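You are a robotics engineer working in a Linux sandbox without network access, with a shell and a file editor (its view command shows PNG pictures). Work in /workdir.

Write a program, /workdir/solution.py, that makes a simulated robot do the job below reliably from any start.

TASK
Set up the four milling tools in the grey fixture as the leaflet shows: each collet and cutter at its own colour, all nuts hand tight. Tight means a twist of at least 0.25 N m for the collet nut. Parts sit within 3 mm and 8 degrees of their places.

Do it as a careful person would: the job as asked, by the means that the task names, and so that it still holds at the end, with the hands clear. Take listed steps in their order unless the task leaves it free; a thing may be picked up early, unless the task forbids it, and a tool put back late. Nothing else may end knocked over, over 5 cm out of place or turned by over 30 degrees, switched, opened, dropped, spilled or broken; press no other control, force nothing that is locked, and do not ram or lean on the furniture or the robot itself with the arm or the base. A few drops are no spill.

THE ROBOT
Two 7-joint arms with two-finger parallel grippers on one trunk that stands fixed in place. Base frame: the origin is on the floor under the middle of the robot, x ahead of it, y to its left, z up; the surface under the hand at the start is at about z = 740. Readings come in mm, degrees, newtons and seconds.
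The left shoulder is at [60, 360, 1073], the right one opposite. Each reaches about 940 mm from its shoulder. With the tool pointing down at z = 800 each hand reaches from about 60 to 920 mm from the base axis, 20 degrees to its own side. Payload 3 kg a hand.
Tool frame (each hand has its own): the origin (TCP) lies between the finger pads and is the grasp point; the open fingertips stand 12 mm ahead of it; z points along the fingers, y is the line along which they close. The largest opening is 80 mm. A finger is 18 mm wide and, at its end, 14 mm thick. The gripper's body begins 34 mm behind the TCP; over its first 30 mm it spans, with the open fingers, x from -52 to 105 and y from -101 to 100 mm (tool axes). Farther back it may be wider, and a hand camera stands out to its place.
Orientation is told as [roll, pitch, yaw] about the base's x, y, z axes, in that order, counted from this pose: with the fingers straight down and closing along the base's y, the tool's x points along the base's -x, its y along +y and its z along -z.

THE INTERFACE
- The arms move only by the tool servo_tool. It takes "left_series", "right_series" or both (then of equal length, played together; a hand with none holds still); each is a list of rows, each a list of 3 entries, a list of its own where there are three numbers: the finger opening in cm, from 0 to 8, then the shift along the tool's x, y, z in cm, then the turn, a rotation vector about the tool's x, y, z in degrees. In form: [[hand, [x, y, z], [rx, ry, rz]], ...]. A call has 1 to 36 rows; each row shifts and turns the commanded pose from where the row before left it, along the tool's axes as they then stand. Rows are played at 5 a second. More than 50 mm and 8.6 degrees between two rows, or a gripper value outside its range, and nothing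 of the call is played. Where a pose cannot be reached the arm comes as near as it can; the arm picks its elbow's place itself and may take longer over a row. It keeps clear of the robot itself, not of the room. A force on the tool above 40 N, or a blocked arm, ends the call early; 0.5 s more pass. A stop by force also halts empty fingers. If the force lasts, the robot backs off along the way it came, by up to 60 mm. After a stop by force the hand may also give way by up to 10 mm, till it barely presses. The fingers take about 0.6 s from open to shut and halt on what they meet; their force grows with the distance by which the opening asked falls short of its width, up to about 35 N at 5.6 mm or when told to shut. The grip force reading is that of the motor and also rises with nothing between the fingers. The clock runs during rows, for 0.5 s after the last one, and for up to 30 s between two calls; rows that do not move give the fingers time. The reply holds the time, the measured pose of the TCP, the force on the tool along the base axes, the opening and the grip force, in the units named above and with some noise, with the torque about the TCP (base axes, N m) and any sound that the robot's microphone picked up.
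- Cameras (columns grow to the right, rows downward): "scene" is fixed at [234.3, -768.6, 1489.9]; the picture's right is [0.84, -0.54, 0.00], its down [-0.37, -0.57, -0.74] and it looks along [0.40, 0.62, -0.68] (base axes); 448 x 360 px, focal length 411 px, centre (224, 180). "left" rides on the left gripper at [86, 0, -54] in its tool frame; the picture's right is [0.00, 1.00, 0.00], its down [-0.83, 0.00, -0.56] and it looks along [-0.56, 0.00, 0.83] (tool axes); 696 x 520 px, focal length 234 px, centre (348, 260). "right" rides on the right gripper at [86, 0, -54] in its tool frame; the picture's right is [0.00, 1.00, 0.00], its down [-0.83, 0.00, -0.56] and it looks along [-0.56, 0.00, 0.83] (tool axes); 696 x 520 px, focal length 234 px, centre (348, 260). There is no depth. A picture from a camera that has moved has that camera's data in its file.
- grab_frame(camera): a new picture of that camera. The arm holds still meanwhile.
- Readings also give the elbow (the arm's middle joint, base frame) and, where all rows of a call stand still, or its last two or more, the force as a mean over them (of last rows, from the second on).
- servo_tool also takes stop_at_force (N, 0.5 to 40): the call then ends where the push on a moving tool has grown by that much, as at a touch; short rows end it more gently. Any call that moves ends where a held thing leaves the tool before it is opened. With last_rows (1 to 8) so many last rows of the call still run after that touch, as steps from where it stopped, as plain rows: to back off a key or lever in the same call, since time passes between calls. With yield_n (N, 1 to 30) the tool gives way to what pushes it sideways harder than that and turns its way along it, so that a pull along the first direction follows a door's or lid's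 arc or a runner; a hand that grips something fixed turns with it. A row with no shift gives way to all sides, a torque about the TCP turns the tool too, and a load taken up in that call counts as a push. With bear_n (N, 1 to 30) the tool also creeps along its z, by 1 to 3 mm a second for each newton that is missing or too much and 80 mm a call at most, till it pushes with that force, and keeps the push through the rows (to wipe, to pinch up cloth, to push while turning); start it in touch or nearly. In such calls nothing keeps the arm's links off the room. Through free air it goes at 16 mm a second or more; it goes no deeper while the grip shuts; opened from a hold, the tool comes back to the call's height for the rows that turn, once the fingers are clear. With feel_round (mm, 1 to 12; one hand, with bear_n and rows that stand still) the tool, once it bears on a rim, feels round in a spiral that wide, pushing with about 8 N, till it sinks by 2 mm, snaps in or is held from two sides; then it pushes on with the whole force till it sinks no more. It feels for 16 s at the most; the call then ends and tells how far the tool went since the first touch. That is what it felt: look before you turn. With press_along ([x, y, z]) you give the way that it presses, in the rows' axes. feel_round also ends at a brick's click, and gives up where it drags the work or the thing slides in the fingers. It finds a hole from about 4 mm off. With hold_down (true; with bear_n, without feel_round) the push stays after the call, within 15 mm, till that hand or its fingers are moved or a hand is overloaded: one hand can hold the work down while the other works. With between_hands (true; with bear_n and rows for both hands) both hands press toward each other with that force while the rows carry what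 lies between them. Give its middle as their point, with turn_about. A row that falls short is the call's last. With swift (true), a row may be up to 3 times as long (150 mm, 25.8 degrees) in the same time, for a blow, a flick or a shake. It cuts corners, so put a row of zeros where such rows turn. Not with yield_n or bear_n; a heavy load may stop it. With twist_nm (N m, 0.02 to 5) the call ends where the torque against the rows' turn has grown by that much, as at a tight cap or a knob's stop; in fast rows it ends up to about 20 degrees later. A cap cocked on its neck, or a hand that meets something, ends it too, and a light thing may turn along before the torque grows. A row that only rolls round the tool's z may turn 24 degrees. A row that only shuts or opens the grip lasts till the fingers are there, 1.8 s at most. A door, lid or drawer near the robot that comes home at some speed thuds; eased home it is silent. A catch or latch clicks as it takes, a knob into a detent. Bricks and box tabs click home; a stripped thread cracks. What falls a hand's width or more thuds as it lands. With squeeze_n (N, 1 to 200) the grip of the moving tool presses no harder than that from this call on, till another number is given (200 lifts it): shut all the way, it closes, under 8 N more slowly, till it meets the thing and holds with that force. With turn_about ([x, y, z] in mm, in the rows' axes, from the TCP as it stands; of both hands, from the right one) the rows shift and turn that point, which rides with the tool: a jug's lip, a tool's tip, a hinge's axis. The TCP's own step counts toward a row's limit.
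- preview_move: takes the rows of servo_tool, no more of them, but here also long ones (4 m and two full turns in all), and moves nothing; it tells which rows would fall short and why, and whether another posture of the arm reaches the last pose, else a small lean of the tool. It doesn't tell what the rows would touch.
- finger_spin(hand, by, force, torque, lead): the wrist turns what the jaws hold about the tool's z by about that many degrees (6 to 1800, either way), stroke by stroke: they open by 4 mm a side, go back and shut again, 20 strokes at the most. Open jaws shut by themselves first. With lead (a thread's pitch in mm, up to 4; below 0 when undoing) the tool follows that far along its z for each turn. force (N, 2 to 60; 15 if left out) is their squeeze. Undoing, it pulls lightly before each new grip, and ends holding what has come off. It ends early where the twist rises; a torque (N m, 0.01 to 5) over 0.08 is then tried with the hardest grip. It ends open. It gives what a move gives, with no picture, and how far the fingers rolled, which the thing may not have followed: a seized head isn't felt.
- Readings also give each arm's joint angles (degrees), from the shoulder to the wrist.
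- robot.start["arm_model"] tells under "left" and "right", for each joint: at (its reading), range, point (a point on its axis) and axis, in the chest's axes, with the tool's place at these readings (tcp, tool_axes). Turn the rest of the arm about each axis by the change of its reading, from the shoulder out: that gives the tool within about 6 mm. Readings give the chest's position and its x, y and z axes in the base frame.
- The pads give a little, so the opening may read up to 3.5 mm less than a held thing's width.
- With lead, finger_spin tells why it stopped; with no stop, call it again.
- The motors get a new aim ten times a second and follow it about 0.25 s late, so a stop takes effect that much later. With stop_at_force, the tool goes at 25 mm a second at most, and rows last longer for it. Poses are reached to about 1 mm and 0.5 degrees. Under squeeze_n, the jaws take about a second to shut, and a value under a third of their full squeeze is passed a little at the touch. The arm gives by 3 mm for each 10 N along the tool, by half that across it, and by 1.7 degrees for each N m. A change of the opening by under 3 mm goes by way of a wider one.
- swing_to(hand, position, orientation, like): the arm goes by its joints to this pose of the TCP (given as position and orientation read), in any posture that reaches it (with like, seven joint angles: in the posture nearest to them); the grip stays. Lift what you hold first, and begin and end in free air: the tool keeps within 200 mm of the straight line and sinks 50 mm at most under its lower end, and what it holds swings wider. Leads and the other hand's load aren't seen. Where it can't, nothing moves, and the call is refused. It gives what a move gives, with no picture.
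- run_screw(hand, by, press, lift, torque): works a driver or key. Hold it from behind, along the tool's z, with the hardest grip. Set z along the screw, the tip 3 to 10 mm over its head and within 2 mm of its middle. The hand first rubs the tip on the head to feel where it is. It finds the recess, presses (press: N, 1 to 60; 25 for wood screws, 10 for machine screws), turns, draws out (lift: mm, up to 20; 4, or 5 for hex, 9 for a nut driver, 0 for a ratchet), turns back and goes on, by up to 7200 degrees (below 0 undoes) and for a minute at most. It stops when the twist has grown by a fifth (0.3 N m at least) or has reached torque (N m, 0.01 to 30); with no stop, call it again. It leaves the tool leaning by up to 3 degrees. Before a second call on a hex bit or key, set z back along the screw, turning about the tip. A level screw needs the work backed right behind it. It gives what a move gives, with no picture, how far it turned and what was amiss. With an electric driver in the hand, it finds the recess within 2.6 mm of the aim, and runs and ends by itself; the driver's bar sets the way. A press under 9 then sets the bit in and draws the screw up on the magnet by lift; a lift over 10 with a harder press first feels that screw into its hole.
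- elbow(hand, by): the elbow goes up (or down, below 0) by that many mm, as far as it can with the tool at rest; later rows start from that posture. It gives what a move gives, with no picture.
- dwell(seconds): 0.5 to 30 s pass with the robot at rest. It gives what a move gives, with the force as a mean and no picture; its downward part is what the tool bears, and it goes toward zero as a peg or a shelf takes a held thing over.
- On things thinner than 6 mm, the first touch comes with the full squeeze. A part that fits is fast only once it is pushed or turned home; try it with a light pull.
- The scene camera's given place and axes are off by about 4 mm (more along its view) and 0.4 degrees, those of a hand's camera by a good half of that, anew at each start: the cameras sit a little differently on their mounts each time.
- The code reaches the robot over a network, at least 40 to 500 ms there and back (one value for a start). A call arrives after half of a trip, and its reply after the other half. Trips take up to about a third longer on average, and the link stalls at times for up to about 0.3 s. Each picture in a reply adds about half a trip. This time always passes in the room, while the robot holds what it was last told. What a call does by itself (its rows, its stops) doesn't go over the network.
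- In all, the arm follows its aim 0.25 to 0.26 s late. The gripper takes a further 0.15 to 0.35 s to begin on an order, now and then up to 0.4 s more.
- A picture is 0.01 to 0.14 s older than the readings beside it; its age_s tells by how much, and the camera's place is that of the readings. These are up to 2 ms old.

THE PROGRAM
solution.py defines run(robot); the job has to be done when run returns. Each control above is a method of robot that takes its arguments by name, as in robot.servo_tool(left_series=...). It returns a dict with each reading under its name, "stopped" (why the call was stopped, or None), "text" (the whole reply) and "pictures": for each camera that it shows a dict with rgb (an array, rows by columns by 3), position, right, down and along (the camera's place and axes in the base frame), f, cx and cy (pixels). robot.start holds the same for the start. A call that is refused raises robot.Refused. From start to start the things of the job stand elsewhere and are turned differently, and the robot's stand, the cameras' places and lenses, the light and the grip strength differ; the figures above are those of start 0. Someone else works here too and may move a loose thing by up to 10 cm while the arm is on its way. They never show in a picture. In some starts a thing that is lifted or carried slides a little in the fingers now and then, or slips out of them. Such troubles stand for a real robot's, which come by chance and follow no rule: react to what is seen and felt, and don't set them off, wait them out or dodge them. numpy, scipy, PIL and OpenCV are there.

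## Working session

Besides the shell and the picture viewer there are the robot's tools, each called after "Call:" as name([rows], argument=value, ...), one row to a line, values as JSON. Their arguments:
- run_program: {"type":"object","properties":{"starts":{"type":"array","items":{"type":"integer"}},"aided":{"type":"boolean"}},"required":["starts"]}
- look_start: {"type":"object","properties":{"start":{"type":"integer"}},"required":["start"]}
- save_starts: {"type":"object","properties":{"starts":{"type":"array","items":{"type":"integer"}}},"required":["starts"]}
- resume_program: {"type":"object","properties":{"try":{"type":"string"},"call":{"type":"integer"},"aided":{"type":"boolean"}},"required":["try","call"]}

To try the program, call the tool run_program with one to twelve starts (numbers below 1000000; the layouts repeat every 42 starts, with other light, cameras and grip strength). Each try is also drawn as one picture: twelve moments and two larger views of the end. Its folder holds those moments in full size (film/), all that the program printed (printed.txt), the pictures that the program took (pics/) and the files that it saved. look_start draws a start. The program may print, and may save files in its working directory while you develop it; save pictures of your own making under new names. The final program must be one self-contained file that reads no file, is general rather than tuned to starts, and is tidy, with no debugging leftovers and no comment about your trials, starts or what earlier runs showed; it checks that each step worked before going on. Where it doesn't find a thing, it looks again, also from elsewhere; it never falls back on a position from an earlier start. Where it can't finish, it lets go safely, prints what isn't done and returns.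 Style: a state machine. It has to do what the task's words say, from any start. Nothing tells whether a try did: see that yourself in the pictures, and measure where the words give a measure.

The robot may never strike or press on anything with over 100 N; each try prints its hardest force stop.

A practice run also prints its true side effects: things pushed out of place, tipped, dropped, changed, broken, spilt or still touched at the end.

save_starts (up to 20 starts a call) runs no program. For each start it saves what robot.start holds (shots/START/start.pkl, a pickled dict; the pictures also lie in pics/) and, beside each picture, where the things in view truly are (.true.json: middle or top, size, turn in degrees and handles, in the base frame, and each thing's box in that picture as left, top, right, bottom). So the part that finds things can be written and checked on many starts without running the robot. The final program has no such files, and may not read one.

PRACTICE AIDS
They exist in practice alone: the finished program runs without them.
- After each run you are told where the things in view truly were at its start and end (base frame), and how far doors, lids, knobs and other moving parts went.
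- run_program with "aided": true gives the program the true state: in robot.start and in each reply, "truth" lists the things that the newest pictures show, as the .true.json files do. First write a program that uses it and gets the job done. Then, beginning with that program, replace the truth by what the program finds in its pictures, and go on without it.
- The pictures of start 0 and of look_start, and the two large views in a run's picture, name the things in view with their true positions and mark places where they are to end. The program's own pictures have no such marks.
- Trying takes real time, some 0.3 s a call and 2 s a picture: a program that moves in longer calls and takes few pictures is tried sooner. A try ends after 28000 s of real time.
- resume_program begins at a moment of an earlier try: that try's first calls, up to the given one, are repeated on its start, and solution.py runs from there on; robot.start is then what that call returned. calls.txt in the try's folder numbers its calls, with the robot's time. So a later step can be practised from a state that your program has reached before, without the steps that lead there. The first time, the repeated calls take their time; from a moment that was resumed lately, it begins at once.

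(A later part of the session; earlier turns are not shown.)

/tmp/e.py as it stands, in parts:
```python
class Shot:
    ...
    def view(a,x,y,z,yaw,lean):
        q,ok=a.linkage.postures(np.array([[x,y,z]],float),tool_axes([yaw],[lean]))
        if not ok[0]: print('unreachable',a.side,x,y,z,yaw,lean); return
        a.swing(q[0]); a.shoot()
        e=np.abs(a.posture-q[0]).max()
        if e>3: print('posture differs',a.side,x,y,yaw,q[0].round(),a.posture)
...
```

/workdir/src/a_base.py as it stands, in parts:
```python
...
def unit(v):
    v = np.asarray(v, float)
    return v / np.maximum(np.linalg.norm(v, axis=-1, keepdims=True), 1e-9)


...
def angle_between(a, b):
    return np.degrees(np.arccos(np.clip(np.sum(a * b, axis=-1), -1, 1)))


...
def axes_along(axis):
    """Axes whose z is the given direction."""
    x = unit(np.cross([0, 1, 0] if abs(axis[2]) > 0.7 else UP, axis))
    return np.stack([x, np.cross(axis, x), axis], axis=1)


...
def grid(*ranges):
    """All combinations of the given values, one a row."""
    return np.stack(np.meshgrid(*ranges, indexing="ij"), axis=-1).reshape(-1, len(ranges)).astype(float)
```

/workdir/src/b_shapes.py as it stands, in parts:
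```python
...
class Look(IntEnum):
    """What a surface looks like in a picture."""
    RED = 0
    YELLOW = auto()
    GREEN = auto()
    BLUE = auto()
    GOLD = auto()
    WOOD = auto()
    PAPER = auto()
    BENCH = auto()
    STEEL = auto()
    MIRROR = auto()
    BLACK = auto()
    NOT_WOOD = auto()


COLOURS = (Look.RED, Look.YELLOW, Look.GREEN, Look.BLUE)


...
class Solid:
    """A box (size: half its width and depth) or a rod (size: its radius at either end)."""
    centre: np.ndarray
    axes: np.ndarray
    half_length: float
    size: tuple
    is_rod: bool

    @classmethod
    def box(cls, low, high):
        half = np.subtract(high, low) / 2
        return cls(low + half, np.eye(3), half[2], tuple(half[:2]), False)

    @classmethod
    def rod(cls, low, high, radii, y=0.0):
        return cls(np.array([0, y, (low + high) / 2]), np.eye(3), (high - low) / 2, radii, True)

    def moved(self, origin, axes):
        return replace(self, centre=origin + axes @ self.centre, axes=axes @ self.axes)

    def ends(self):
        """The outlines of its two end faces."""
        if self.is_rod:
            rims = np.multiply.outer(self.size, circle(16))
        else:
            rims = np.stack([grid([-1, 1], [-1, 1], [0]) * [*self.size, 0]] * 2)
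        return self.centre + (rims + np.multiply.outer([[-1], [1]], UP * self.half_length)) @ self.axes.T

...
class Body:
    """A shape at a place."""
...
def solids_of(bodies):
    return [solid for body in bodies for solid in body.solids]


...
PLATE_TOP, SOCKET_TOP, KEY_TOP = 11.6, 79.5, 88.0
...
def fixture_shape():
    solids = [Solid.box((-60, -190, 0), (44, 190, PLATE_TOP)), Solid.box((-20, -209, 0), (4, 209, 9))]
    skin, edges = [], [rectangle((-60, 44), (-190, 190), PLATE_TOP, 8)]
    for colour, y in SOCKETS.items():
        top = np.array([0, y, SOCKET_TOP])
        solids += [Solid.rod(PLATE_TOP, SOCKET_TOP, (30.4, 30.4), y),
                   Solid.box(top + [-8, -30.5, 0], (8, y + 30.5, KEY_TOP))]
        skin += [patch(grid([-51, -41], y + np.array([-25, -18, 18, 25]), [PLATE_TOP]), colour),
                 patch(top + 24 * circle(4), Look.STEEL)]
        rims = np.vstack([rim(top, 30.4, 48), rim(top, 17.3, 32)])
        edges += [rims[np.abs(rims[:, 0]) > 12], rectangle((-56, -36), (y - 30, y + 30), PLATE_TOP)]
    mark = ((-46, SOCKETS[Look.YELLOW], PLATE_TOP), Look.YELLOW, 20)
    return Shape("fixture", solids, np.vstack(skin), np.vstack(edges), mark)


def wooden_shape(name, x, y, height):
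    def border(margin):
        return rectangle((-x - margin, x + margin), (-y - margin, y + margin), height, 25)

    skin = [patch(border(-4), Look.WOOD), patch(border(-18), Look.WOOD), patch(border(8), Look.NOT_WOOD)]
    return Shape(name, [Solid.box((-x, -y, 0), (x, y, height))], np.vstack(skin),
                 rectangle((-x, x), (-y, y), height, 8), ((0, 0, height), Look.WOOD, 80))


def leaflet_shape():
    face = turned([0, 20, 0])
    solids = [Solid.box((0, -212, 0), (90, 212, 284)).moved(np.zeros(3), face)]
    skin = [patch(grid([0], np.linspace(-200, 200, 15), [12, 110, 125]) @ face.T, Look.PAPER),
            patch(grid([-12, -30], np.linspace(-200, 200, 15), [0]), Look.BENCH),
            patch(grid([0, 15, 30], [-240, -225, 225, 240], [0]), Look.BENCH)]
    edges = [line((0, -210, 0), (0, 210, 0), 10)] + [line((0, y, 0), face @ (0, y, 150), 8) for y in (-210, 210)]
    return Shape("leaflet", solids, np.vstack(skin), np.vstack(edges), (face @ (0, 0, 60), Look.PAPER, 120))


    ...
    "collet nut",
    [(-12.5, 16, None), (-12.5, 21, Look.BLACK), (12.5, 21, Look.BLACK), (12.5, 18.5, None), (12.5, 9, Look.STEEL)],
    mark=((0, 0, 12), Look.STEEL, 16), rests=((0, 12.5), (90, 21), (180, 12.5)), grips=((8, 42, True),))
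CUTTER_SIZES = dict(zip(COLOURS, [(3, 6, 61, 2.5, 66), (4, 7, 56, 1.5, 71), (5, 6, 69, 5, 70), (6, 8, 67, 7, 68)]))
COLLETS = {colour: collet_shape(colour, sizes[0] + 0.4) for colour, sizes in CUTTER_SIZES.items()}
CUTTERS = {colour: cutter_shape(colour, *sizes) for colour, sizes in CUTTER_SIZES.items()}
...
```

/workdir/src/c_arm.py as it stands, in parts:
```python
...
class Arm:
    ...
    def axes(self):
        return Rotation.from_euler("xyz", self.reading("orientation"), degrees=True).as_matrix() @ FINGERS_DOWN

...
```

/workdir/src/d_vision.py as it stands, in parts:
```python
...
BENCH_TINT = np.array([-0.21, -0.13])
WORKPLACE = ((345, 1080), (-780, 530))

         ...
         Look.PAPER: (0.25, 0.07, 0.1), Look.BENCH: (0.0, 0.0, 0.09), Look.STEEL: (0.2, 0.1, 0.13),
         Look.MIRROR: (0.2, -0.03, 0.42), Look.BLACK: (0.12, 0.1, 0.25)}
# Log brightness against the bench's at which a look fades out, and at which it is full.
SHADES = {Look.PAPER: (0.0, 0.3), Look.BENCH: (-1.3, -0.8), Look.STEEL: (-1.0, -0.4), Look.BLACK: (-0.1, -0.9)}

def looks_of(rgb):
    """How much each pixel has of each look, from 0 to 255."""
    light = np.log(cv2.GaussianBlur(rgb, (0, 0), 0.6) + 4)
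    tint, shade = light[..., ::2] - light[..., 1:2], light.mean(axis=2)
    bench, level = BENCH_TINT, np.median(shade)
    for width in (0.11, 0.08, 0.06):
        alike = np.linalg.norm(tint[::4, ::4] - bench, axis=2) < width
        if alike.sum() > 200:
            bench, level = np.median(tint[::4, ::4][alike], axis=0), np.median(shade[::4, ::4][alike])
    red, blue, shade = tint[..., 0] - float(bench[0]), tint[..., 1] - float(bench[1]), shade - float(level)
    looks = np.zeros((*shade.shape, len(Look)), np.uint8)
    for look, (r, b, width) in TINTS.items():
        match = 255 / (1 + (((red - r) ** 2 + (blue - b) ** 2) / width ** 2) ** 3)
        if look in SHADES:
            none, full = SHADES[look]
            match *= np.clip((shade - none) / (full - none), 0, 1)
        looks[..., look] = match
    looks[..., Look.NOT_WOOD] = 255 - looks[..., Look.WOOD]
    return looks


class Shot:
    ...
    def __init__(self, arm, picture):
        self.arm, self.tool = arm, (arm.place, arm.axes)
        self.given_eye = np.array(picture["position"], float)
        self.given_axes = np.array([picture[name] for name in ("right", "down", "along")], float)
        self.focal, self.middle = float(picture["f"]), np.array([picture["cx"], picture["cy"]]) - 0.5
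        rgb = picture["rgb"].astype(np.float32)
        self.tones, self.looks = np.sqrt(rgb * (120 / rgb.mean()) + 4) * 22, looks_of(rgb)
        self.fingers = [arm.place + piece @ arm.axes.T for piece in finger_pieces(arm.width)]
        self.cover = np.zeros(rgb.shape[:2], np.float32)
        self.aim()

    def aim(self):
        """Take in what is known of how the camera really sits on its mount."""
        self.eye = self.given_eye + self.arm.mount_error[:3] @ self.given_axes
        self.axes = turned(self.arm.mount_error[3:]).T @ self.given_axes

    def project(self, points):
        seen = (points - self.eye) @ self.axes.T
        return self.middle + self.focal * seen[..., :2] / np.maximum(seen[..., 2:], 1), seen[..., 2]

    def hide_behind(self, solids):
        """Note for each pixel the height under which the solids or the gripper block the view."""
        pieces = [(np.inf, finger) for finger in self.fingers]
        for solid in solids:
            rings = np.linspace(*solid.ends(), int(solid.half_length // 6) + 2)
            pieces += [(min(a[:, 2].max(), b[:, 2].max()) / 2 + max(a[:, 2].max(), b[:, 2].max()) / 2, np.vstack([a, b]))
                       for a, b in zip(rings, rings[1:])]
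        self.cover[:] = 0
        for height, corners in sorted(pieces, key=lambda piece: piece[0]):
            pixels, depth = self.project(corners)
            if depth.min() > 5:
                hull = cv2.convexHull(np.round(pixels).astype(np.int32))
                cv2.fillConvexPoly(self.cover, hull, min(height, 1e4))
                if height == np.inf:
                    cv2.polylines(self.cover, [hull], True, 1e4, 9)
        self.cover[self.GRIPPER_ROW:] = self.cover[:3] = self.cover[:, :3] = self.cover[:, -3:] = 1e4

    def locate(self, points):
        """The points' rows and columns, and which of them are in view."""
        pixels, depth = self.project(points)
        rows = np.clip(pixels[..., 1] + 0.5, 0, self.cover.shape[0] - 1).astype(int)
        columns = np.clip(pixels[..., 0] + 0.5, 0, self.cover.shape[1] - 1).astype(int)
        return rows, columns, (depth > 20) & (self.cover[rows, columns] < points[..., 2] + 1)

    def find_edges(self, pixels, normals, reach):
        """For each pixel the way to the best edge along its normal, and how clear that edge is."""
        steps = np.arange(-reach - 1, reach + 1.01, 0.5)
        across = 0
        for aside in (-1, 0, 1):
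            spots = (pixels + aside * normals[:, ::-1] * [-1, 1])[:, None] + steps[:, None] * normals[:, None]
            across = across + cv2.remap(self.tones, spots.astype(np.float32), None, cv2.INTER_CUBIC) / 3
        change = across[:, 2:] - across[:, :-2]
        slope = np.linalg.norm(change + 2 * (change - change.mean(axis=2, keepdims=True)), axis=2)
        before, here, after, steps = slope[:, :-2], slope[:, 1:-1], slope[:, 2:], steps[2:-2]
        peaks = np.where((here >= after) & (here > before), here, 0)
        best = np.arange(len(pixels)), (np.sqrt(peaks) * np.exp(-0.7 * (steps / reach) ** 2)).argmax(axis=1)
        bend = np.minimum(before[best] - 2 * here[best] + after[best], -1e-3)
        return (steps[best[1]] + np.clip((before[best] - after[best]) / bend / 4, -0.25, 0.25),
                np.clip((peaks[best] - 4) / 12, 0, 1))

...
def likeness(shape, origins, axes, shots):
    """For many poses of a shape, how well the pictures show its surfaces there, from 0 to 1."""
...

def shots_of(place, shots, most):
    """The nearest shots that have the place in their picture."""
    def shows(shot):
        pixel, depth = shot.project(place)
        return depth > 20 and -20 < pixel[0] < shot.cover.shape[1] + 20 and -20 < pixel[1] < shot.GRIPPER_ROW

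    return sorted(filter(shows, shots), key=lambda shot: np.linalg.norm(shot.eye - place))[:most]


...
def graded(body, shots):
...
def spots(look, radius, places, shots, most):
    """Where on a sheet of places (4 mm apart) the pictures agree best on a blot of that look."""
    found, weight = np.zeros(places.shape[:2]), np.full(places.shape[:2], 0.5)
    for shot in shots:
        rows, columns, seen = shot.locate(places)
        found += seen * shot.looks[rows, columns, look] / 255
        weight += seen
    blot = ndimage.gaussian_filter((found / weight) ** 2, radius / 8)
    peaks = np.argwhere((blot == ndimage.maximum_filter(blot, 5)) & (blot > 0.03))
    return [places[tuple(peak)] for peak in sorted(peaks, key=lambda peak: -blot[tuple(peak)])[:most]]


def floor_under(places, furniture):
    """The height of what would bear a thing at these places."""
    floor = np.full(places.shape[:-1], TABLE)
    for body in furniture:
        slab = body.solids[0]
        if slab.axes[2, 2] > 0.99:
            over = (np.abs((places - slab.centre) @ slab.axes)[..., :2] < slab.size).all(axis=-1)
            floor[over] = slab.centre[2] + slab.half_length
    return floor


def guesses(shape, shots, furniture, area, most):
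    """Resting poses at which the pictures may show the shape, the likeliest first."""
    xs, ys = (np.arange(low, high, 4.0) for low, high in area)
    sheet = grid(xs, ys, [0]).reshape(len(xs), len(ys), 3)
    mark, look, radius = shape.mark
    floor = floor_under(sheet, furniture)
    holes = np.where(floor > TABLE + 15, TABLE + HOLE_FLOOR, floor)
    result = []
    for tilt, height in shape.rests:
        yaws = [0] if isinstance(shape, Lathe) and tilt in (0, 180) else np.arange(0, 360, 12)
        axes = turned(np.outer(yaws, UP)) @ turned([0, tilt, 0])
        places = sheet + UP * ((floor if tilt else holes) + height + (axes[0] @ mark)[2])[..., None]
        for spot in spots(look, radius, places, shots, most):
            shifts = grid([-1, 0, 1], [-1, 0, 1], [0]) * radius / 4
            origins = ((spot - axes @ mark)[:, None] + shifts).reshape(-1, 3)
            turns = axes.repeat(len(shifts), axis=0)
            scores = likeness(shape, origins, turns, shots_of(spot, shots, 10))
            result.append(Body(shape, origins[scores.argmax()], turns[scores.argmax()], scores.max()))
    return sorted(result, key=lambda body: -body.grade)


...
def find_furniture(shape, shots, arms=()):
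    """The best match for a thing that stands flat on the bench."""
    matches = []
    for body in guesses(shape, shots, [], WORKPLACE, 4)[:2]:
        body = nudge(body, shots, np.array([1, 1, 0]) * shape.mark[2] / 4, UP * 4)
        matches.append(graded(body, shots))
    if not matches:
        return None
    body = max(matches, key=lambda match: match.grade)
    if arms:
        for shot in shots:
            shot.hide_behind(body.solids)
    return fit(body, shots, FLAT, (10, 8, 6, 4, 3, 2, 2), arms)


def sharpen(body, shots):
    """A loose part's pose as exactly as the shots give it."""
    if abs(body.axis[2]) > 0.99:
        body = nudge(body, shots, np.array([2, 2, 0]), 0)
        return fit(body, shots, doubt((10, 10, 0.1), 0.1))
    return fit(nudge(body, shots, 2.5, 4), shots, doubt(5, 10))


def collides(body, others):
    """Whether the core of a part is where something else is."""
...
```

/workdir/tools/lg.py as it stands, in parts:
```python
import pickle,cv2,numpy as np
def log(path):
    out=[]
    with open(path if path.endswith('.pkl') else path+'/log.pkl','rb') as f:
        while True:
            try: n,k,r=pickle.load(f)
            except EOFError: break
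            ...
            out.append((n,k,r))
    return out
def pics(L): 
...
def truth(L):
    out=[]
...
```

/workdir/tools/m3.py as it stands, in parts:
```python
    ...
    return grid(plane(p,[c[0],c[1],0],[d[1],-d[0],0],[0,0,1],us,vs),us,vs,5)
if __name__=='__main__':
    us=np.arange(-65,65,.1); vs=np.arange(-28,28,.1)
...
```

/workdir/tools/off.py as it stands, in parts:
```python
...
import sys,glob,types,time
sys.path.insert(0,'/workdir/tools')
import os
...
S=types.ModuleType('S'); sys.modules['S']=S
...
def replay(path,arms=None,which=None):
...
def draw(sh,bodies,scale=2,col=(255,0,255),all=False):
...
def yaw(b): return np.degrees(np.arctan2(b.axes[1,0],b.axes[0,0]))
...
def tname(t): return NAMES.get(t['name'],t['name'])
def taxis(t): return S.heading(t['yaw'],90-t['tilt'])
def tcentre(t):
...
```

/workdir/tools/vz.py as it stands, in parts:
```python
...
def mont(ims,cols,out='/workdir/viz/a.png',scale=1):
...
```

View /workdir/viz/a.png

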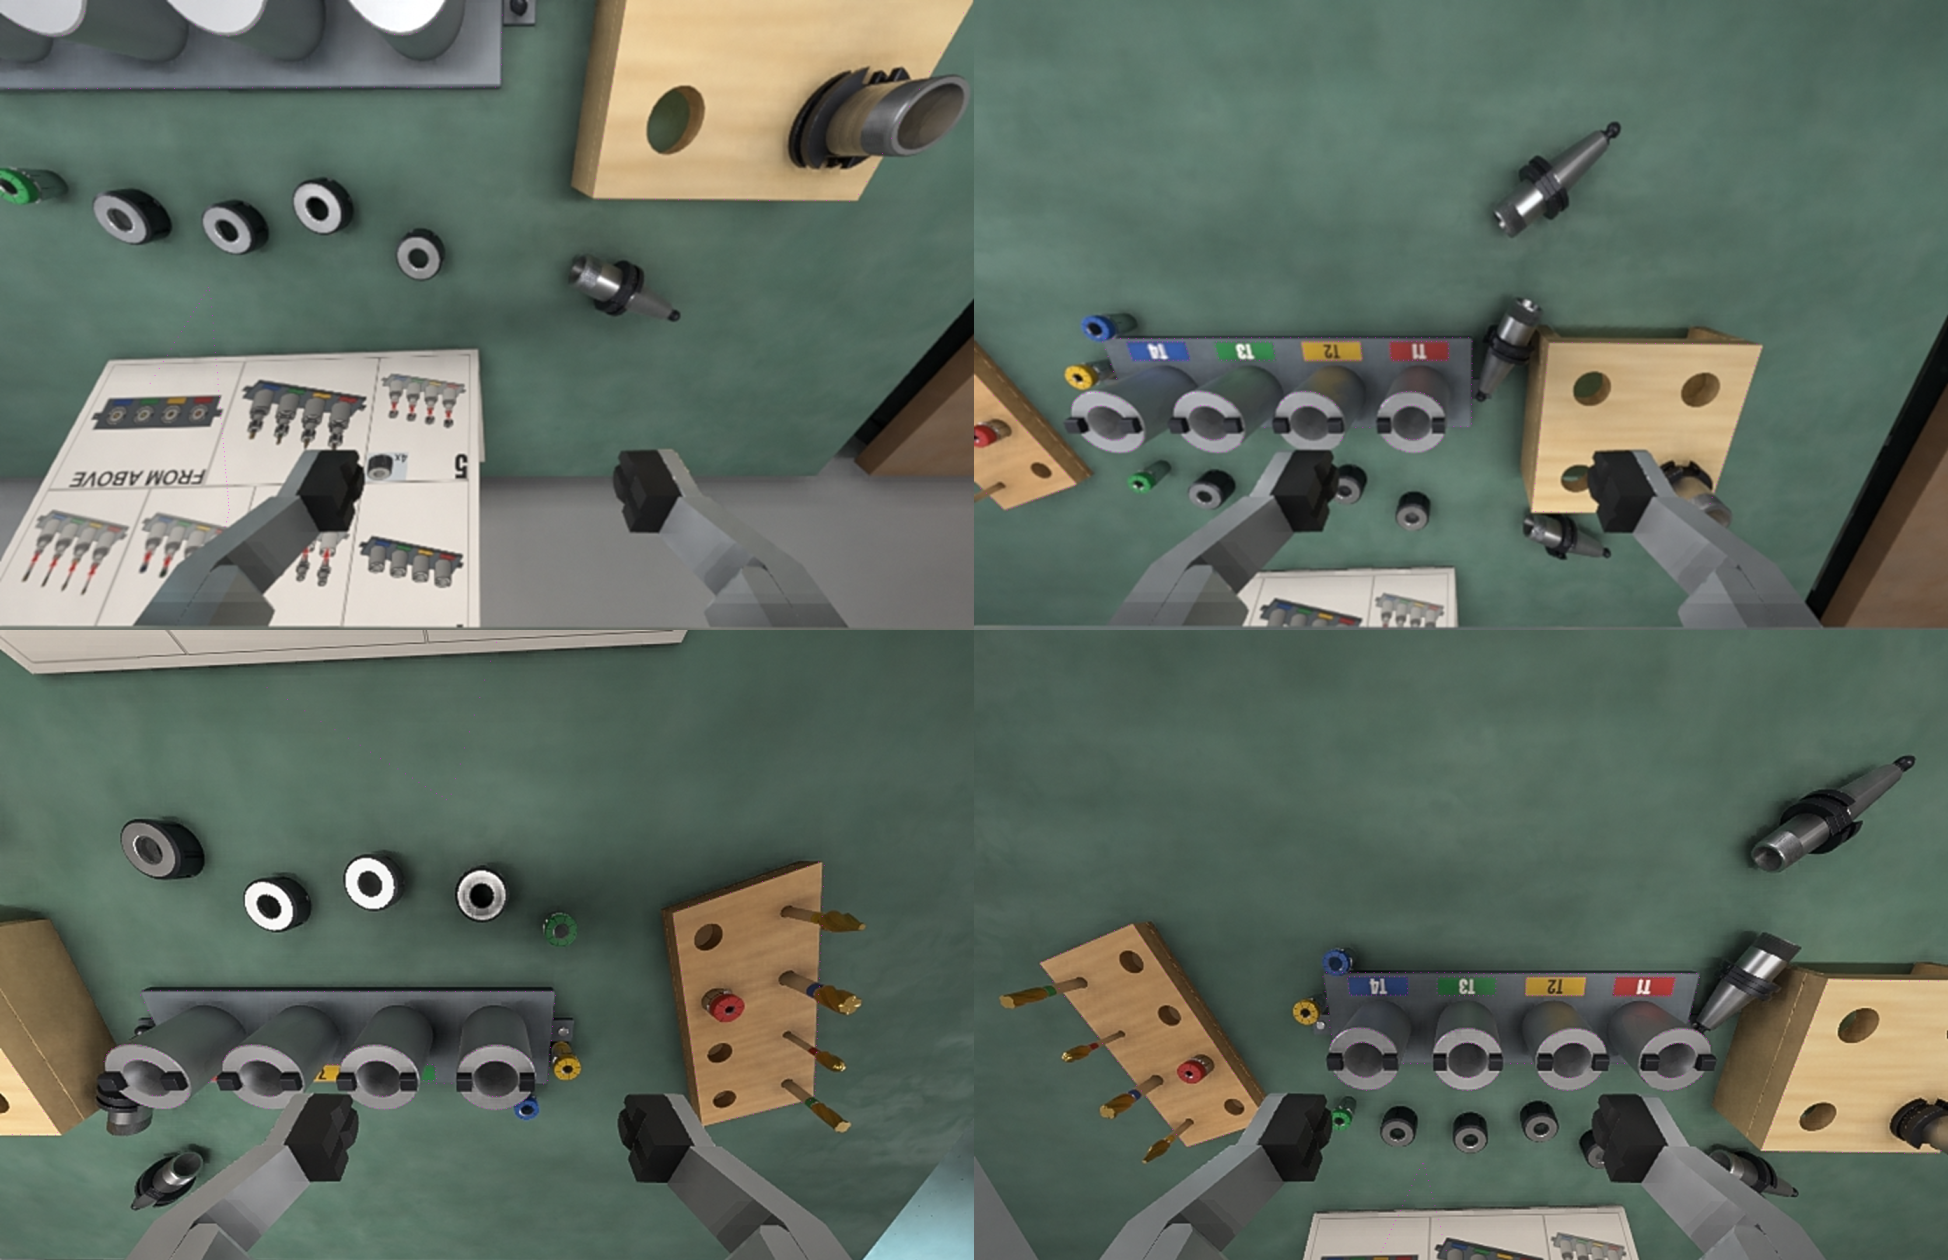

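```bash
cd /workdir; python - <<'E'
s=open('src/d_vision.py').read()
s=s.replace('''            pieces += [(min(a[:, 2].max(), b[:, 2].max()) / 2 + max(a[:, 2].max(), b[:, 2].max()) / 2, np.vstack([a, b]))
                       for a, b in zip(rings, rings[1:])]
''','''            pieces += [(max(a[:, 2].max(), b[:, 2].max()), np.vstack([a, b])) for a, b in zip(rings, rings[1:])]
''')
s=s.replace('''            if depth.min() > 5:
                hull = cv2.convexHull(np.round(pixels).astype(np.int32))''','''            if depth.max() > 10:
                hull = cv2.convexHull(np.round(pixels).astype(np.int32))''')
s=s.replace("np.maximum(seen[..., 2:], 1)","np.maximum(seen[..., 2:], 10)")
a=s.index("    peaks = np.argwhere((blot"); b=s.index("def floor_under")
s=s[:a]+'''    result = []
    while len(result) < most and blot.max() > 0.03:
        result.append(places[np.unravel_index(blot.argmax(), blot.shape)])
        blot[np.linalg.norm(places - result[-1], axis=2) < 16 + radius / 2] = 0
    return result


'''+s[b:]
s=s.replace("guesses(shape, shots, [], WORKPLACE, 4)[:2]","guesses(shape, shots, [], WORKPLACE, 8 if arms else 50)[:4]")
s+='''def find_parts(wanted, shots, known, area=WORKPLACE):
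    """Parts of the wanted shapes (with how many of each), apart from the known bodies."""
    furniture = [body for body in known if not isinstance(body.shape, Lathe)]
    for shot in shots:
        shot.hide_behind(solids_of(known))
    matches = []
    for shape, count in wanted.items():
        tried = []
        for guess in guesses(shape, shots, furniture, area, 4 + 4 * count):
            if guess.grade < 0.3 or len(tried) == 3 + 3 * count:
                break
            if not any(np.linalg.norm(guess.origin - body.origin) < 20 and body.grade > SURE for body in tried):
                tried.append(sharpen(guess, shots_of(guess.origin, shots, 10)))
        matches += tried
    found = []
    for body in sorted(matches, key=lambda match: -match.grade):
        taken = sum(other.shape is body.shape for other in found)
        if body.grade > LIKELY and taken < wanted[body.shape] and not collides(body, known + found):
            found.append(body)
    find_parts.last = matches
    return found


'''
s=s.replace("WORKPLACE = (","LIKELY, SURE = 0.42, 0.6\nWORKPLACE = (")
open('src/d_vision.py','w').write(s)
s=open('src/b_shapes.py').read()
s=s.replace("(face @ (0, 0, 60), Look.PAPER, 120)","((55, 0, 15), Look.PAPER, 60)").replace("((0, 0, height), Look.WOOD, 80)","((0, 0, height), Look.WOOD, 50)")
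open('src/b_shapes.py','w').write(s)
E
cat > tools/ev.py <<'E'
import sys; sys.path.insert(0,'/workdir/tools')
from off import *
def scene(path,which=None):
    L,arms,shots=replay(path,which=which)
    F=[S.find_furniture(S.FIXTURE,shots,list(arms.values()))]
    for sh in S.FURNITURE:
        for x in shots: x.hide_behind(S.solids_of(F))
        F.append(S.find_furniture(sh,shots))
    rej=[]
    for w in ({S.HOLDER:4},{S.NUT:4},dict.fromkeys(S.COLLETS.values(),1),dict.fromkeys(S.CUTTERS.values(),1)):
        F+=S.find_parts(w,shots,F); rej+=getattr(S.find_parts,'last',[])
    return L,arms,shots,F,rej
if __name__=='__main__':
  for path in sys.argv[1:]:
    t0=time.time(); L,arms,shots,F,rej=scene(path); T=truth(L)
    print(path.split('/')[-1],'%.0fs'%(time.time()-t0),*[f'{b.shape.name[:4]} {b.origin[:2].round(1)} {yaw(b):.1f} g{b.grade:.2f}' for b in F[:4]])
    o=[]
    for t in T:
        n=tname(t)
        if n in('leaflet','plywood carrier','collet block'): continue
        c=[b for b in F if b.shape.name==n]
        b=min(c,key=lambda b:np.linalg.norm(b.origin-tcentre(t))) if c else None
        if b is None or np.linalg.norm(b.origin-tcentre(t))>8: o.append(f'**MISS {n} {t["centre"]} {t["tilt"]}**'); continue
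        e=np.linalg.norm(b.origin-tcentre(t)); a=S.angle_between(b.axis,taxis(t))
        o.append(f'{e:.1f}'+(f'/{a:.0f}' if a>1.5 else '')+f':{b.grade*100:.0f}')
    fp=[(round(b.grade,2),b.shape.name,b.origin.round().tolist()) for b in rej if not any(np.linalg.norm(b.origin-tcentre(t))<15 and tname(t)==b.shape.name for t in T) and not S.collides(b,F[:4])]
    print('    ',*o,'| FP',*sorted(fp,reverse=True)[:2])
E
python tools/ev.py runs/011_start{1,2,4,12,13,15} > /tmp/1.txt 2>&1 & python tools/ev.py runs/011_start{18,24,32,35,38,41} > /tmp/2.txt 2>&1; wait; cat /tmp/1.txt /tmp/2.txt
```

```text
011_start1 16s fixt [ 629.8 -120.7] -0.1 g0.83 carr [650.3 220.1] -0.1 g0.74 bloc [ 667.4 -448.1] 2.9 g0.83 leaf [ 884.4 -211.8] 2.2 g0.72
     **MISS tool holder [486.0, 111.0, 763.0] 90** 1.0:64 0.2:62 1.2/3:63 0.6:64 0.8:64 1.9:63 0.6:64 0.3:56 1.5:69 1.1/69:66 0.5:56 **MISS collet nut [733.0, 72.0, 752.0] 0** **MISS collet nut [827.0, -18.0, 752.0] 0** 2.5/97:43 **MISS collet nut [775.0, -296.0, 752.0] 0** | FP (0.52, 'collet nut', [459.0, 90.0, 752.0]) (0.49, 'collet nut', [493.0, 118.0, 752.0])
011_start2 18s fixt [ 629.9 -120.9] -0.1 g0.80 carr [650.8 219.6] -0.1 g0.75 bloc [ 575.9 -484.5] 3.6 g0.83 leaf [ 888.8 -102.5] 7.1 g0.67
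     **MISS tool holder [602.0, 268.0, 804.0] 0** **MISS red collet [688.0, -303.0, 757.0] 0** 1.5:63 1.5:65 1.0:65 1.3:68 **MISS tool holder [543.0, 37.0, 763.0] 90** **MISS green collet [665.0, -448.0, 763.0] 0** 1.5:64 0.8:66 **MISS blue collet [545.0, -456.0, 763.0] 0** 1.0:60 **MISS collet nut [759.0, 18.0, 752.0] 0** 0.7:66 **MISS collet nut [797.0, -195.0, 752.0] 0** **MISS collet nut [653.0, -369.0, 752.0] 0** | FP (0.52, 'red collet', [672.0, -303.0, 761.0]) (0.51, 'red collet', [573.0, 36.0, 761.0])
011_start4 19s fixt [629.9 -20.9] -0.1 g0.84 carr [650.1 319.7] -0.1 g0.83 bloc [ 659.7 -364. ] -1.2 g0.81 leaf [899.4 -24.3] 2.8 g0.76
     1.2:72 0.9:65 1.3:64 1.6:64 **MISS yellow collet [560.0, -238.0, 757.0] 0** 1.1:64 1.7/79:66 **MISS green collet [816.0, -282.0, 757.0] 0** 1.1:61 **MISS tool holder [436.0, 247.0, 763.0] 90** **MISS blue collet [552.0, -167.0, 757.0] 0** 0.8:56 **MISS collet nut [726.0, 78.0, 752.0] 0** **MISS collet nut [840.0, 2.0, 752.0] 0** **MISS collet nut [713.0, -72.0, 752.0] 0** **MISS collet nut [823.0, -217.0, 752.0] 0** | FP (0.51, 'yellow collet', [567.0, -223.0, 751.0]) (0.49, 'collet nut', [426.0, 254.0, 762.0])
011_start12 18s fixt [629.9 -70.1] -0.1 g0.83 carr [650.1 272.1] 179.4 g0.76 bloc [ 652.  -438.1] -159.8 g0.80 leaf [ 908.6 -110.8] 1.8 g0.74
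     **MISS tool holder [428.0, 190.0, 763.0] 90** **MISS red collet [670.0, -400.0, 763.0] 0** 0.4:67 2.3/3:61 **MISS yellow collet [605.0, -273.0, 757.0] 0** 0.8:65 **MISS tool holder [698.0, 319.0, 804.0] 0** **MISS green collet [735.0, -256.0, 757.0] 0** 0.6:66 **MISS tool holder [586.0, 150.0, 763.0] 81** **MISS blue collet [555.0, -238.0, 757.0] 0** 0.5:61 **MISS collet nut [792.0, 49.0, 752.0] 0** **MISS collet nut [752.0, -29.0, 752.0] 0** **MISS collet nut [769.0, -110.0, 752.0] 0** **MISS collet nut [760.0, -194.0, 752.0] 0** | FP (0.56, 'yellow collet', [603.0, -254.0, 760.0]) (0.55, 'yellow collet', [591.0, -259.0, 757.0])
011_start13 17s fixt [ 680.8 -269.6] 0.0 g0.84 carr [699.9  70.4] 0.1 g0.83 bloc [ 681.9 -619.6] 164.2 g0.82 leaf [ 942.1 -312.6] 3.5 g0.78
     0.4:67 1.0:65 0.8:59 0.8:69 1.5:58 1.3:68 0.7:70 1.0:65 1.3:62 0.6:65 **MISS blue collet [746.0, -404.0, 757.0] 0** 0.5:59 **MISS collet nut [780.0, -172.0, 752.0] 0** 5.1/77:44 **MISS collet nut [765.0, -253.0, 752.0] 0** 7.2/96:44 | FP (0.5, 'red cutter', [760.0, -672.0, 781.0]) (0.48, 'blue collet', [736.0, -426.0, 755.0])
011_start15 18s fixt [629.6 -19.5] 0.1 g0.79 carr [649.1 320.5] -0.0 g0.85 bloc [ 665.3 -347.4] 9.2 g0.79 leaf [897.2 -66.2] 3.8 g0.76
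     **MISS tool holder [473.0, 58.0, 763.0] 90** **MISS red collet [697.0, -100.0, 757.0] 0** 1.3:59 1.3:72 0.5:65 1.5:67 1.9:72 1.5:63 1.0:65 **MISS tool holder [551.0, 169.0, 763.0] 90** 1.0/70:61 1.5:60 **MISS collet nut [743.0, 33.0, 752.0] 0** **MISS collet nut [750.0, -46.0, 752.0] 0** **MISS collet nut [825.0, -37.0, 752.0] 0** **MISS collet nut [831.0, -119.0, 752.0] 0** | FP (0.56, 'red collet', [585.0, 139.0, 759.0]) (0.55, 'red collet', [682.0, -111.0, 761.0])
011_start18 18s fixt [630.  -20.8] -0.1 g0.82 carr [650.5 319.5] -0.0 g0.84 bloc [ 594.3 -350.6] -172.0 g0.83 leaf [881.1 -55.9] 1.4 g0.72
     **MISS tool holder [755.0, 186.0, 763.0] 90** 1.0:63 1.2:63 **MISS tool holder [737.0, -38.0, 762.0] 73** 0.6:63 0.9:66 1.0:67 0.6:65 0.7:60 **MISS tool holder [534.0, 89.0, 761.0] 74** **MISS blue collet [572.0, -237.0, 757.0] 0** 1.3:58 **MISS collet nut [699.0, 99.0, 752.0] 0** **MISS collet nut [780.0, 21.0, 752.0] 0** **MISS collet nut [817.0, -66.0, 752.0] 0** **MISS collet nut [698.0, -82.0, 752.0] 0** | FP (0.55, 'blue collet', [576.0, -219.0, 760.0]) (0.54, 'collet nut', [770.0, 185.0, 758.0])
011_start24 18s fixt [ 629.9 -120.9] -0.1 g0.80 carr [650.4 219.1] 180.0 g0.80 bloc [ 672.6 -483. ] 161.3 g0.79 leaf [ 920.1 -112.9] -0.3 g0.66
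     2.2/2:63 **MISS red collet [711.0, -464.0, 763.0] 0** 0.7:57 **MISS tool holder [833.0, 9.0, 761.0] 74** 0.1:59 1.2:59 0.7/100:67 0.7:65 0.7:52 1.3/91:67 0.4:62 0.9:53 **MISS collet nut [813.0, 131.0, 752.0] 0** 5.0/95:45 **MISS collet nut [808.0, -178.0, 752.0] 0** **MISS collet nut [740.0, -280.0, 752.0] 0** | FP (0.51, 'red collet', [595.0, -2.0, 758.0]) (0.5, 'collet nut', [828.0, 46.0, 765.0])
011_start32 20s fixt [ 680.5 -169.9] 0.1 g0.81 carr [699.5 170. ] 0.1 g0.80 bloc [ 691.7 -528.8] 3.0 g0.85 leaf [ 925.7 -164.3] -7.4 g0.73
     1.2/178:69 1.4:63 1.6:67 **MISS tool holder [505.0, -173.0, 763.0] 90** 0.8:65 1.6:75 **MISS tool holder [912.0, 135.0, 763.0] 90** 1.4:64 1.8:70 0.9/79:66 1.2:65 1.5:69 **MISS collet nut [830.0, 28.0, 752.0] 0** **MISS collet nut [817.0, -103.0, 752.0] 0** **MISS collet nut [840.0, -248.0, 752.0] 0** **MISS collet nut [747.0, -282.0, 752.0] 0** | FP (0.54, 'collet nut', [883.0, 158.0, 753.0]) (0.5, 'collet nut', [898.0, 155.0, 764.0])
011_start35 18s fixt [ 629.2 -320. ] -0.0 g0.83 carr [649.8  20.1] 89.8 g0.82 bloc [ 673.3 -671.7] 176.2 g0.80 leaf [ 889.9 -336.7] -1.9 g0.74
     **MISS tool holder [838.0, 14.0, 763.0] 90** **MISS red collet [706.0, -644.0, 763.0] 0** 1.1:53 1.1:69 1.3:60 1.2:64 0.5:66 **MISS green collet [706.0, -564.0, 757.0] 0** 1.0:59 3.1/4:52 **MISS blue collet [527.0, -529.0, 757.0] 0** 1.3:57 **MISS collet nut [817.0, -269.0, 752.0] 0** **MISS collet nut [697.0, -258.0, 752.0] 0** **MISS collet nut [727.0, -435.0, 752.0] 0** 1.6:67 | FP (0.52, 'collet nut', [852.0, -17.0, 752.0]) (0.49, 'collet nut', [849.0, -4.0, 764.0])
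011_start38 17s fixt [629.5 -19.4] 0.1 g0.83 carr [605.  325.2] -4.0 g0.84 bloc [ 697.9 -371. ] 172.8 g0.77 leaf [893.4 -16.9] -1.3 g0.74
     1.1:70 **MISS red collet [529.0, -275.0, 757.0] 0** 0.7:62 2.1:67 1.0:64 1.0/2:71 1.0:63 0.2:56 1.3:68 **MISS blue collet [672.0, -338.0, 763.0] 0** 0.1:55 **MISS collet nut [816.0, 94.0, 752.0] 0** **MISS collet nut [824.0, -26.0, 752.0] 0** **MISS collet nut [737.0, -42.0, 752.0] 0** **MISS collet nut [732.0, -120.0, 752.0] 0** 0.7:61 | FP (0.49, 'blue collet', [591.0, -163.0, 761.0]) (0.47, 'green cutter', [724.0, -404.0, 781.0])
011_start41 19s fixt [630.3 -70.3] 0.1 g0.80 carr [650.  270.2] 0.0 g0.83 bloc [ 718.2 -427.5] 12.4 g0.77 leaf [906.6 -44.9] -2.0 g0.71
     **MISS tool holder [561.0, 95.0, 765.0] 95** **MISS red collet [700.0, -267.0, 757.0] 0** 1.3:59 **MISS tool holder [458.0, -49.0, 763.0] 90** 1.1:64 0.9:63 2.2:66 **MISS green collet [686.0, -213.0, 757.0] 0** 1.9:61 **MISS tool holder [466.0, 120.0, 763.0] 90** **MISS blue collet [682.0, -404.0, 763.0] 0** 0.8:57 **MISS collet nut [794.0, 220.0, 752.0] 0** **MISS collet nut [819.0, -53.0, 752.0] 0** **MISS collet nut [736.0, -40.0, 752.0] 0** **MISS collet nut [775.0, -193.0, 752.0] 0** | FP (0.54, 'red collet', [573.0, 84.0, 763.0]) (0.53, 'yellow collet', [566.0, -240.0, 756.0])
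```

```bash
cd /workdir; cat > /tmp/a.py <<'E'
import sys; sys.path.insert(0,'/workdir/tools')
from ev import *
L,arms,shots,F,rej=scene('/workdir/runs/011_start12'); T=truth(L)
for x in shots: x.hide_behind(S.solids_of(F[:4]))
SH={s.name:s for s in [S.HOLDER,S.NUT,*S.COLLETS.values(),*S.CUTTERS.values()]}
for t in T:
    b=S.Body(SH[tname(t)],tcentre(t),S.axes_along(taxis(t))); sh=S.shots_of(b.origin,shots,10)
    b2=S.sharpen(b,sh)
    print(tname(t),b.origin,len(sh),S.likeness(b.shape,b.origin[None],b.axes[None],sh),round(S.graded(b,sh).grade,2),b2.origin,round(b2.grade,2),S.collides(b2,F[:4]))
for sp in (S.HOLDER,S.NUT,S.COLLETS[0]):
    print(sp.name); 
    for g in S.guesses(sp,shots,F[:4],S.WORKPLACE,20)[:8]: print('  ',g.origin,g.axis,round(g.grade,2))
E
python /tmp/a.py
```

```text
tool holder [428. 190. 763.] 7 [0.66] 0.63 [427.78 189.67 763.23] 0.64 False
red collet [ 670. -400.  763.] 10 [0.52] 0.57 [ 669.98 -399.62  762.8 ] 0.59 False
red cutter [ 634. -477.  781.] 7 [0.65] 0.67 [ 633.82 -476.62  780.96] 0.67 False
tool holder [827. 244. 763.] 10 [0.68] 0.65 [827.83 244.16 762.83] 0.67 False
yellow collet [ 605. -273.  757.] 9 [0.59] 0.65 [ 604.75 -272.84  756.96] 0.65 False
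yellow cutter [ 747.  -436.   780.5] 9 [0.66] 0.67 [ 746.77 -435.44  780.44] 0.66 False
tool holder [698. 319. 804.] 7 [0.54] 0.47 [698.95 319.18 804.21] 0.51 False
green collet [ 735. -256.  757.] 10 [0.61] 0.63 [ 734.45 -255.6   756.87] 0.66 False
green cutter [ 578. -498.  781.] 5 [0.59] 0.64 [ 577.79 -497.49  780.98] 0.66 False
tool holder [586. 150. 763.] 9 [0.45] 0.32 [586.32 155.75 756.57] 0.4 True
blue collet [ 555. -238.  757.] 9 [0.59] 0.65 [ 555.21 -237.51  756.88] 0.67 False
blue cutter [ 691. -456.  781.] 8 [0.57] 0.6 [ 690.63 -456.27  780.91] 0.61 False
collet nut [792.  49. 752.] 10 [0.91] 0.7 [792.35  48.63 751.97] 0.72 False
collet nut [752. -29. 752.] 10 [0.9] 0.72 [751.98 -28.77 751.95] 0.73 False
collet nut [ 769. -110.  752.] 10 [0.91] 0.71 [ 768.52 -110.07  751.98] 0.72 False
collet nut [ 760. -194.  752.] 10 [0.84] 0.66 [ 759.58 -194.52  752.02] 0.68 False
tool holder
   [ 628.98 -147.64  774.6 ] [ 0.31 -0.95  0.  ] 0.67
   [ 629.14 -144.12  772.6 ] [ 0.3  -0.91  0.28] 0.66
   [626.75  22.82 772.6 ] [ 0.48 -0.83  0.28] 0.65
   [628.98  28.36 774.6 ] [ 0.31 -0.95  0.  ] 0.65
   [616.3  133.66 763.  ] [ 0.67 -0.74  0.  ] 0.59
   [416.3  201.66 763.  ] [ 0.67 -0.74  0.  ] 0.58
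   [585.36 126.71 761.  ] [-0.64  0.71  0.28] 0.58
   [596.98 132.36 763.  ] [ 0.31 -0.95  0.  ] 0.57
collet nut
   [826.71 227.05 761.  ] [-0.81 -0.59  0.  ] 0.77
   [620.74  30.49 772.6 ] [-0.98 -0.21  0.  ] 0.68
   [645.   28.  772.6] [1. 0. 0.] 0.68
   [613.03 127.08 761.  ] [-0.67  0.74  0.  ] 0.66
   [ 646.04 -168.88  772.6 ] [0.91 0.41 0.  ] 0.63
   [650.04 -72.88 772.6 ] [0.91 0.41 0.  ] 0.6
   [ 635.29 -232.95  772.6 ] [ 0.81 -0.59  0.  ] 0.5
   [ 827.29 -763.05  761.  ] [0.81 0.59 0.  ] 0.47
red collet
   [591.8   35.17 762.6 ] [-0.66  0.74  0.12] 0.81
   [596.8   90.33 762.6 ] [-0.66 -0.74  0.12] 0.75
   [593.4  30.5 762.6] [-0.99  0.    0.12] 0.68
   [593.09 100.39 762.6 ] [-0.97 -0.21  0.12] 0.64
   [572.95  39.68 751.  ] [-0.1   0.99  0.12] 0.63
   [587.5  86.5 768.6] [ 0.  0. -1.] 0.63
   [587.5  45.5 768.6] [ 0.  0. -1.] 0.59
   [ 673. -400.  763.] [0. 0. 1.] 0.54
```

```bash
cd /workdir; python - <<'E'
s=open('src/b_shapes.py').read()
s=s.replace('''    BLACK = auto()
    NOT_WOOD = auto()
''','''    BLACK = auto()
    GREY = auto()
    BRIGHT = auto()
    NOT_WOOD = auto()
    ANY = auto()
''')
s=s.replace('''    is_rod: bool

    @classmethod
    def box(cls, low, high):
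        half = np.subtract(high, low) / 2
        return cls(low + half, np.eye(3), half[2], tuple(half[:2]), False)

    @classmethod
    def rod(cls, low, high, radii, y=0.0):
        return cls(np.array([0, y, (low + high) / 2]), np.eye(3), (high - low) / 2, radii, True)
''','''    is_rod: bool
    look: Look

    @classmethod
    def box(cls, low, high, look=Look.ANY):
        half = np.subtract(high, low) / 2
        return cls(low + half, np.eye(3), half[2], tuple(half[:2]), False, look)

    @classmethod
    def rod(cls, low, high, radii, y=0.0):
        return cls(np.array([0, y, (low + high) / 2]), np.eye(3), (high - low) / 2, radii, True, Look.ANY)
''')
s=s.replace("[Solid.box((-60, -190, 0), (44, 190, PLATE_TOP)), Solid.box((-20, -209, 0), (4, 209, 9))]","[Solid.box((-60, -190, 0), (44, 190, PLATE_TOP), Look.GREY), Solid.box((-20, -209, 0), (4, 209, 9))]")
s=s.replace('''                   Solid.box(top + [-8, -30.5, 0], (8, y + 30.5, KEY_TOP))]''','''                   Solid.box(top + [-8, -30.5, 0], (8, y + 30.5, KEY_TOP)),
                   Solid.box((-57, y - 31, PLATE_TOP), (-35, y + 31, PLATE_TOP + 0.1), colour)]''')
s=s.replace("[Solid.box((-x, -y, 0), (x, y, height))]","[Solid.box((-x, -y, 0), (x, y, height), Look.WOOD)]")
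s=s.replace("(12.5, 9, Look.STEEL)],\n    mark=((0, 0, 12), Look.STEEL, 16)","(12.5, 9, Look.BRIGHT)],\n    mark=((0, 0, 12), Look.BRIGHT, 20)")
open('src/b_shapes.py','w').write(s)
s=open('src/d_vision.py').read()
s=s.replace("Look.BLACK: (0.12, 0.1, 0.25)}","Look.BLACK: (0.12, 0.1, 0.25), Look.GREY: (0.2, 0.14, 0.2),\n         Look.BRIGHT: (0.21, 0.1, 0.12)}")
s=s.replace("Look.BLACK: (-0.1, -0.9)}","Look.BLACK: (-0.1, -0.9),\n          Look.GREY: (-1.4, -0.6), Look.BRIGHT: (-0.4, 0.2)}")
s=s.replace("looks = np.zeros((*shade.shape, len(Look)), np.uint8)","looks = np.full((*shade.shape, len(Look)), 255, np.uint8)")
s=s.replace('''        self.cover = np.zeros(rgb.shape[:2], np.float32)
        self.aim()
''','''        self.cover, self.backdrop = np.zeros(rgb.shape[:2], np.float32), np.zeros(rgb.shape[:2], np.uint8)
        self.aim()
        self.hide_behind([])
''')
a=s.index("    def hide_behind"); b=s.index("    def locate")
s=s[:a]+'''    def hide_behind(self, solids):
        """Note for each pixel which known solid shows there, and the height under which it blocks the view."""
        pieces = []
        for solid in solids:
            rings = np.linspace(*solid.ends(), int(solid.half_length // 6) + 2)
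            pieces += [(np.vstack(pair), solid.look) for pair in zip(rings, rings[1:])]
        self.cover[:], self.backdrop[:] = 0, Look.BENCH
        for corners, look in sorted(pieces, key=lambda piece: piece[0][:, 2].max()):
            pixels, depth = self.project(corners)
            if depth.max() > 10:
                hull = cv2.convexHull(np.round(pixels).astype(np.int32))
                cv2.fillConvexPoly(self.cover, hull, corners[:, 2].max())
                cv2.fillConvexPoly(self.backdrop, hull, int(look))
        for finger in self.fingers:
            hull = cv2.convexHull(np.round(self.project(finger)[0]).astype(np.int32))
            cv2.fillConvexPoly(self.cover, hull, np.inf)
            cv2.polylines(self.cover, [hull], True, np.inf, 9)
        self.cover[self.GRIPPER_ROW:] = self.cover[:3] = self.cover[:, :3] = self.cover[:, -3:] = np.inf

'''+s[b:]
s=s.replace('''    def find_edges(''','''    def evidence(self, points, looks):
        """How much more the points show their looks than the backdrop's (0 to 1), and which are in view."""
        rows, columns, seen = self.locate(points)
        own = self.looks[rows, columns, looks] + 15.0
        return own / (own + self.looks[rows, columns, self.backdrop[rows, columns]] + 40.0), seen

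    def find_edges(''')
a=s.index("    for shot in shots:\n        rows, columns, seen = shot.locate(points)\n        facing"); b=s.index("def shots_of")
s=s[:a]+'''    for shot in shots:
        evidence, seen = shot.evidence(points, looks)
        facing = np.maximum(np.sum(normals * unit(shot.eye - origins)[:, None], axis=2), 0) * seen
        found, weight = found + facing * evidence, weight + facing
    groups = looks[:, None] == np.unique(looks)
    return np.exp(np.log((found @ groups + 0.2) / (weight @ groups + 0.5)).mean(axis=1))


'''+s[b:]
s=s.replace('''        rows, columns, seen = shot.locate(places)
        found += seen * shot.looks[rows, columns, look] / 255
        weight += seen
''','''        evidence, seen = shot.evidence(places, look)
        found, weight = found + seen * evidence, weight + seen
''')
s=s.replace('''    return sorted(result, key=lambda body: -body.grade)''','''    return sorted(result, key=lambda body: -body.grade)''')
s=s.replace('''            if not any(np.linalg.norm(guess.origin - body.origin) < 20 and body.grade > SURE for body in tried):''','''            if not collides(guess, known + [body for body in tried if body.grade > SURE]):''')
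open('src/d_vision.py','w').write(s)
E
python /tmp/a.py
```

```text
tool holder [428. 190. 763.] 7 [0.62] 0.61 [427.73 189.73 763.26] 0.62 False
red collet [ 670. -400.  763.] 10 [0.54] 0.58 [ 669.97 -399.66  762.81] 0.58 False
red cutter [ 634. -477.  781.] 7 [0.58] 0.63 [ 633.82 -476.62  780.96] 0.63 False
tool holder [827. 244. 763.] 10 [0.65] 0.64 [827.82 244.2  762.84] 0.66 False
yellow collet [ 605. -273.  757.] 9 [0.57] 0.64 [ 604.74 -272.84  756.96] 0.64 False
yellow cutter [ 747.  -436.   780.5] 9 [0.59] 0.63 [ 746.77 -435.44  780.44] 0.63 False
tool holder [698. 319. 804.] 7 [0.56] 0.47 [698.94 319.18 804.21] 0.51 False
green collet [ 735. -256.  757.] 10 [0.57] 0.61 [ 734.46 -255.6   756.87] 0.64 False
green cutter [ 578. -498.  781.] 5 [0.52] 0.6 [ 577.79 -497.49  780.98] 0.62 False
tool holder [586. 150. 763.] 9 [0.36] 0.29 [590.15 159.92 762.58] 0.37 True
blue collet [ 555. -238.  757.] 9 [0.58] 0.64 [ 555.2  -237.51  756.88] 0.66 False
blue cutter [ 691. -456.  781.] 8 [0.52] 0.58 [ 690.62 -456.28  780.91] 0.59 False
collet nut [792.  49. 752.] 10 [0.78] 0.65 [792.35  48.63 751.97] 0.67 False
collet nut [752. -29. 752.] 10 [0.77] 0.67 [751.98 -28.78 751.95] 0.67 False
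collet nut [ 769. -110.  752.] 10 [0.8] 0.66 [ 768.52 -110.07  751.98] 0.67 False
collet nut [ 760. -194.  752.] 10 [0.77] 0.63 [ 759.59 -194.53  752.02] 0.66 False
tool holder
   [ 617. -752.  798.] [0. 0. 1.] 0.67
   [ 629. -776.  798.] [0. 0. 1.] 0.66
   [ 641. -752.  798.] [0. 0. 1.] 0.65
   [ 613. -776.  798.] [0. 0. 1.] 0.64
   [ 617. -736.  798.] [0. 0. 1.] 0.61
   [820.86 247.88 761.  ] [-0.3  -0.91  0.28] 0.59
   [823.5  247.26 763.  ] [-0.5  -0.87  0.  ] 0.59
   [ 593. -752.  798.] [0. 0. 1.] 0.58
collet nut
   [ 769.  -108.   752.5] [0. 0. 1.] 0.78
   [ 761.  -196.   752.5] [0. 0. 1.] 0.78
   [822.  217.  752.5] [0. 0. 1.] 0.59
   [ 688.  -785.   752.5] [0. 0. 1.] 0.58
   [ 834.  -772.   752.5] [0. 0. 1.] 0.57
   [ 825.97 -780.92  761.  ] [0.67 0.74 0.  ] 0.56
   [ 843.97 -793.92  761.  ] [0.67 0.74 0.  ] 0.54
   [ 848.   -767.39  761.  ] [0.5  0.87 0.  ] 0.54
red collet
   [581.74 159.83 751.  ] [-0.8   0.58  0.12] 0.66
   [ 910.5 -777.5  757. ] [ 0.  0. -1.] 0.64
   [ 877.91 -755.61  751.  ] [ 0.97 -0.21  0.12] 0.63
   [ 933.  -770.5  757. ] [ 0.  0. -1.] 0.63
   [ 894.5 -766.5  757. ] [ 0.  0. -1.] 0.63
   [ 965.  -766.5  757. ] [ 0.  0. -1.] 0.63
   [ 870.5 -762.5  757. ] [ 0.  0. -1.] 0.63
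   [814.21 216.28 751.  ] [0.31 0.94 0.12] 0.62
```

```bash
cd /workdir; cat > /tmp/b.py <<'E'
import sys; sys.path.insert(0,'/workdir/tools')
from off import *
ims=[]
for s in (12,35,4,13):
    L,arms,shots=replay(f'/workdir/runs/011_start{s}')
    xs=np.arange(1300,200,-4.); ys=np.arange(900,-1200,-4.); P=S.grid(xs,ys,[740]).reshape(len(xs),len(ys),3)
    f=0;w=.01
    for sh in shots:
        r,c,ok=sh.locate(P); f=f+ok*sh.looks[r,c,S.Look.BENCH].astype(float); w=w+ok
    m=f/w; g=m>128
    print(s,xs[g.mean(1)>.2][[0,-1]],ys[g.mean(0)>.2][[0,-1]])
    ims.append(np.dstack([m,m,np.minimum(w*40,255)]).astype(np.uint8))
L,arms,shots=replay(f'/workdir/runs/011_start12'); F=[S.find_furniture(S.FIXTURE,shots,list(arms.values()))]
t=[t for t in truth(L) if t['centre'][0]==586][0]; b=S.Body(S.HOLDER,tcentre(t),S.axes_along(taxis(t)))
c=[]
for sh in S.shots_of(b.origin,shots,8):
    u,v=sh.project(b.origin)[0].astype(int); im=np.pad(draw(sh,[b],3,all=True),((200,200),(200,200),(0,0))); c.append(im[v*3+200-137:v*3+200+138,u*3+200-130:u*3+200+130])
ims+=[np.hstack(c[i:i+2]) for i in range(0,8,2)]
mont(ims,4,scale=.9)
E
python /tmp/b.py
```

```text
12 [1128.  228.] [ 612. -752.]
35 [1124.  220.] [  356. -1000.]
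4 [1124.  232.] [ 664. -696.]
13 [1176.  284.] [ 412. -944.]
```

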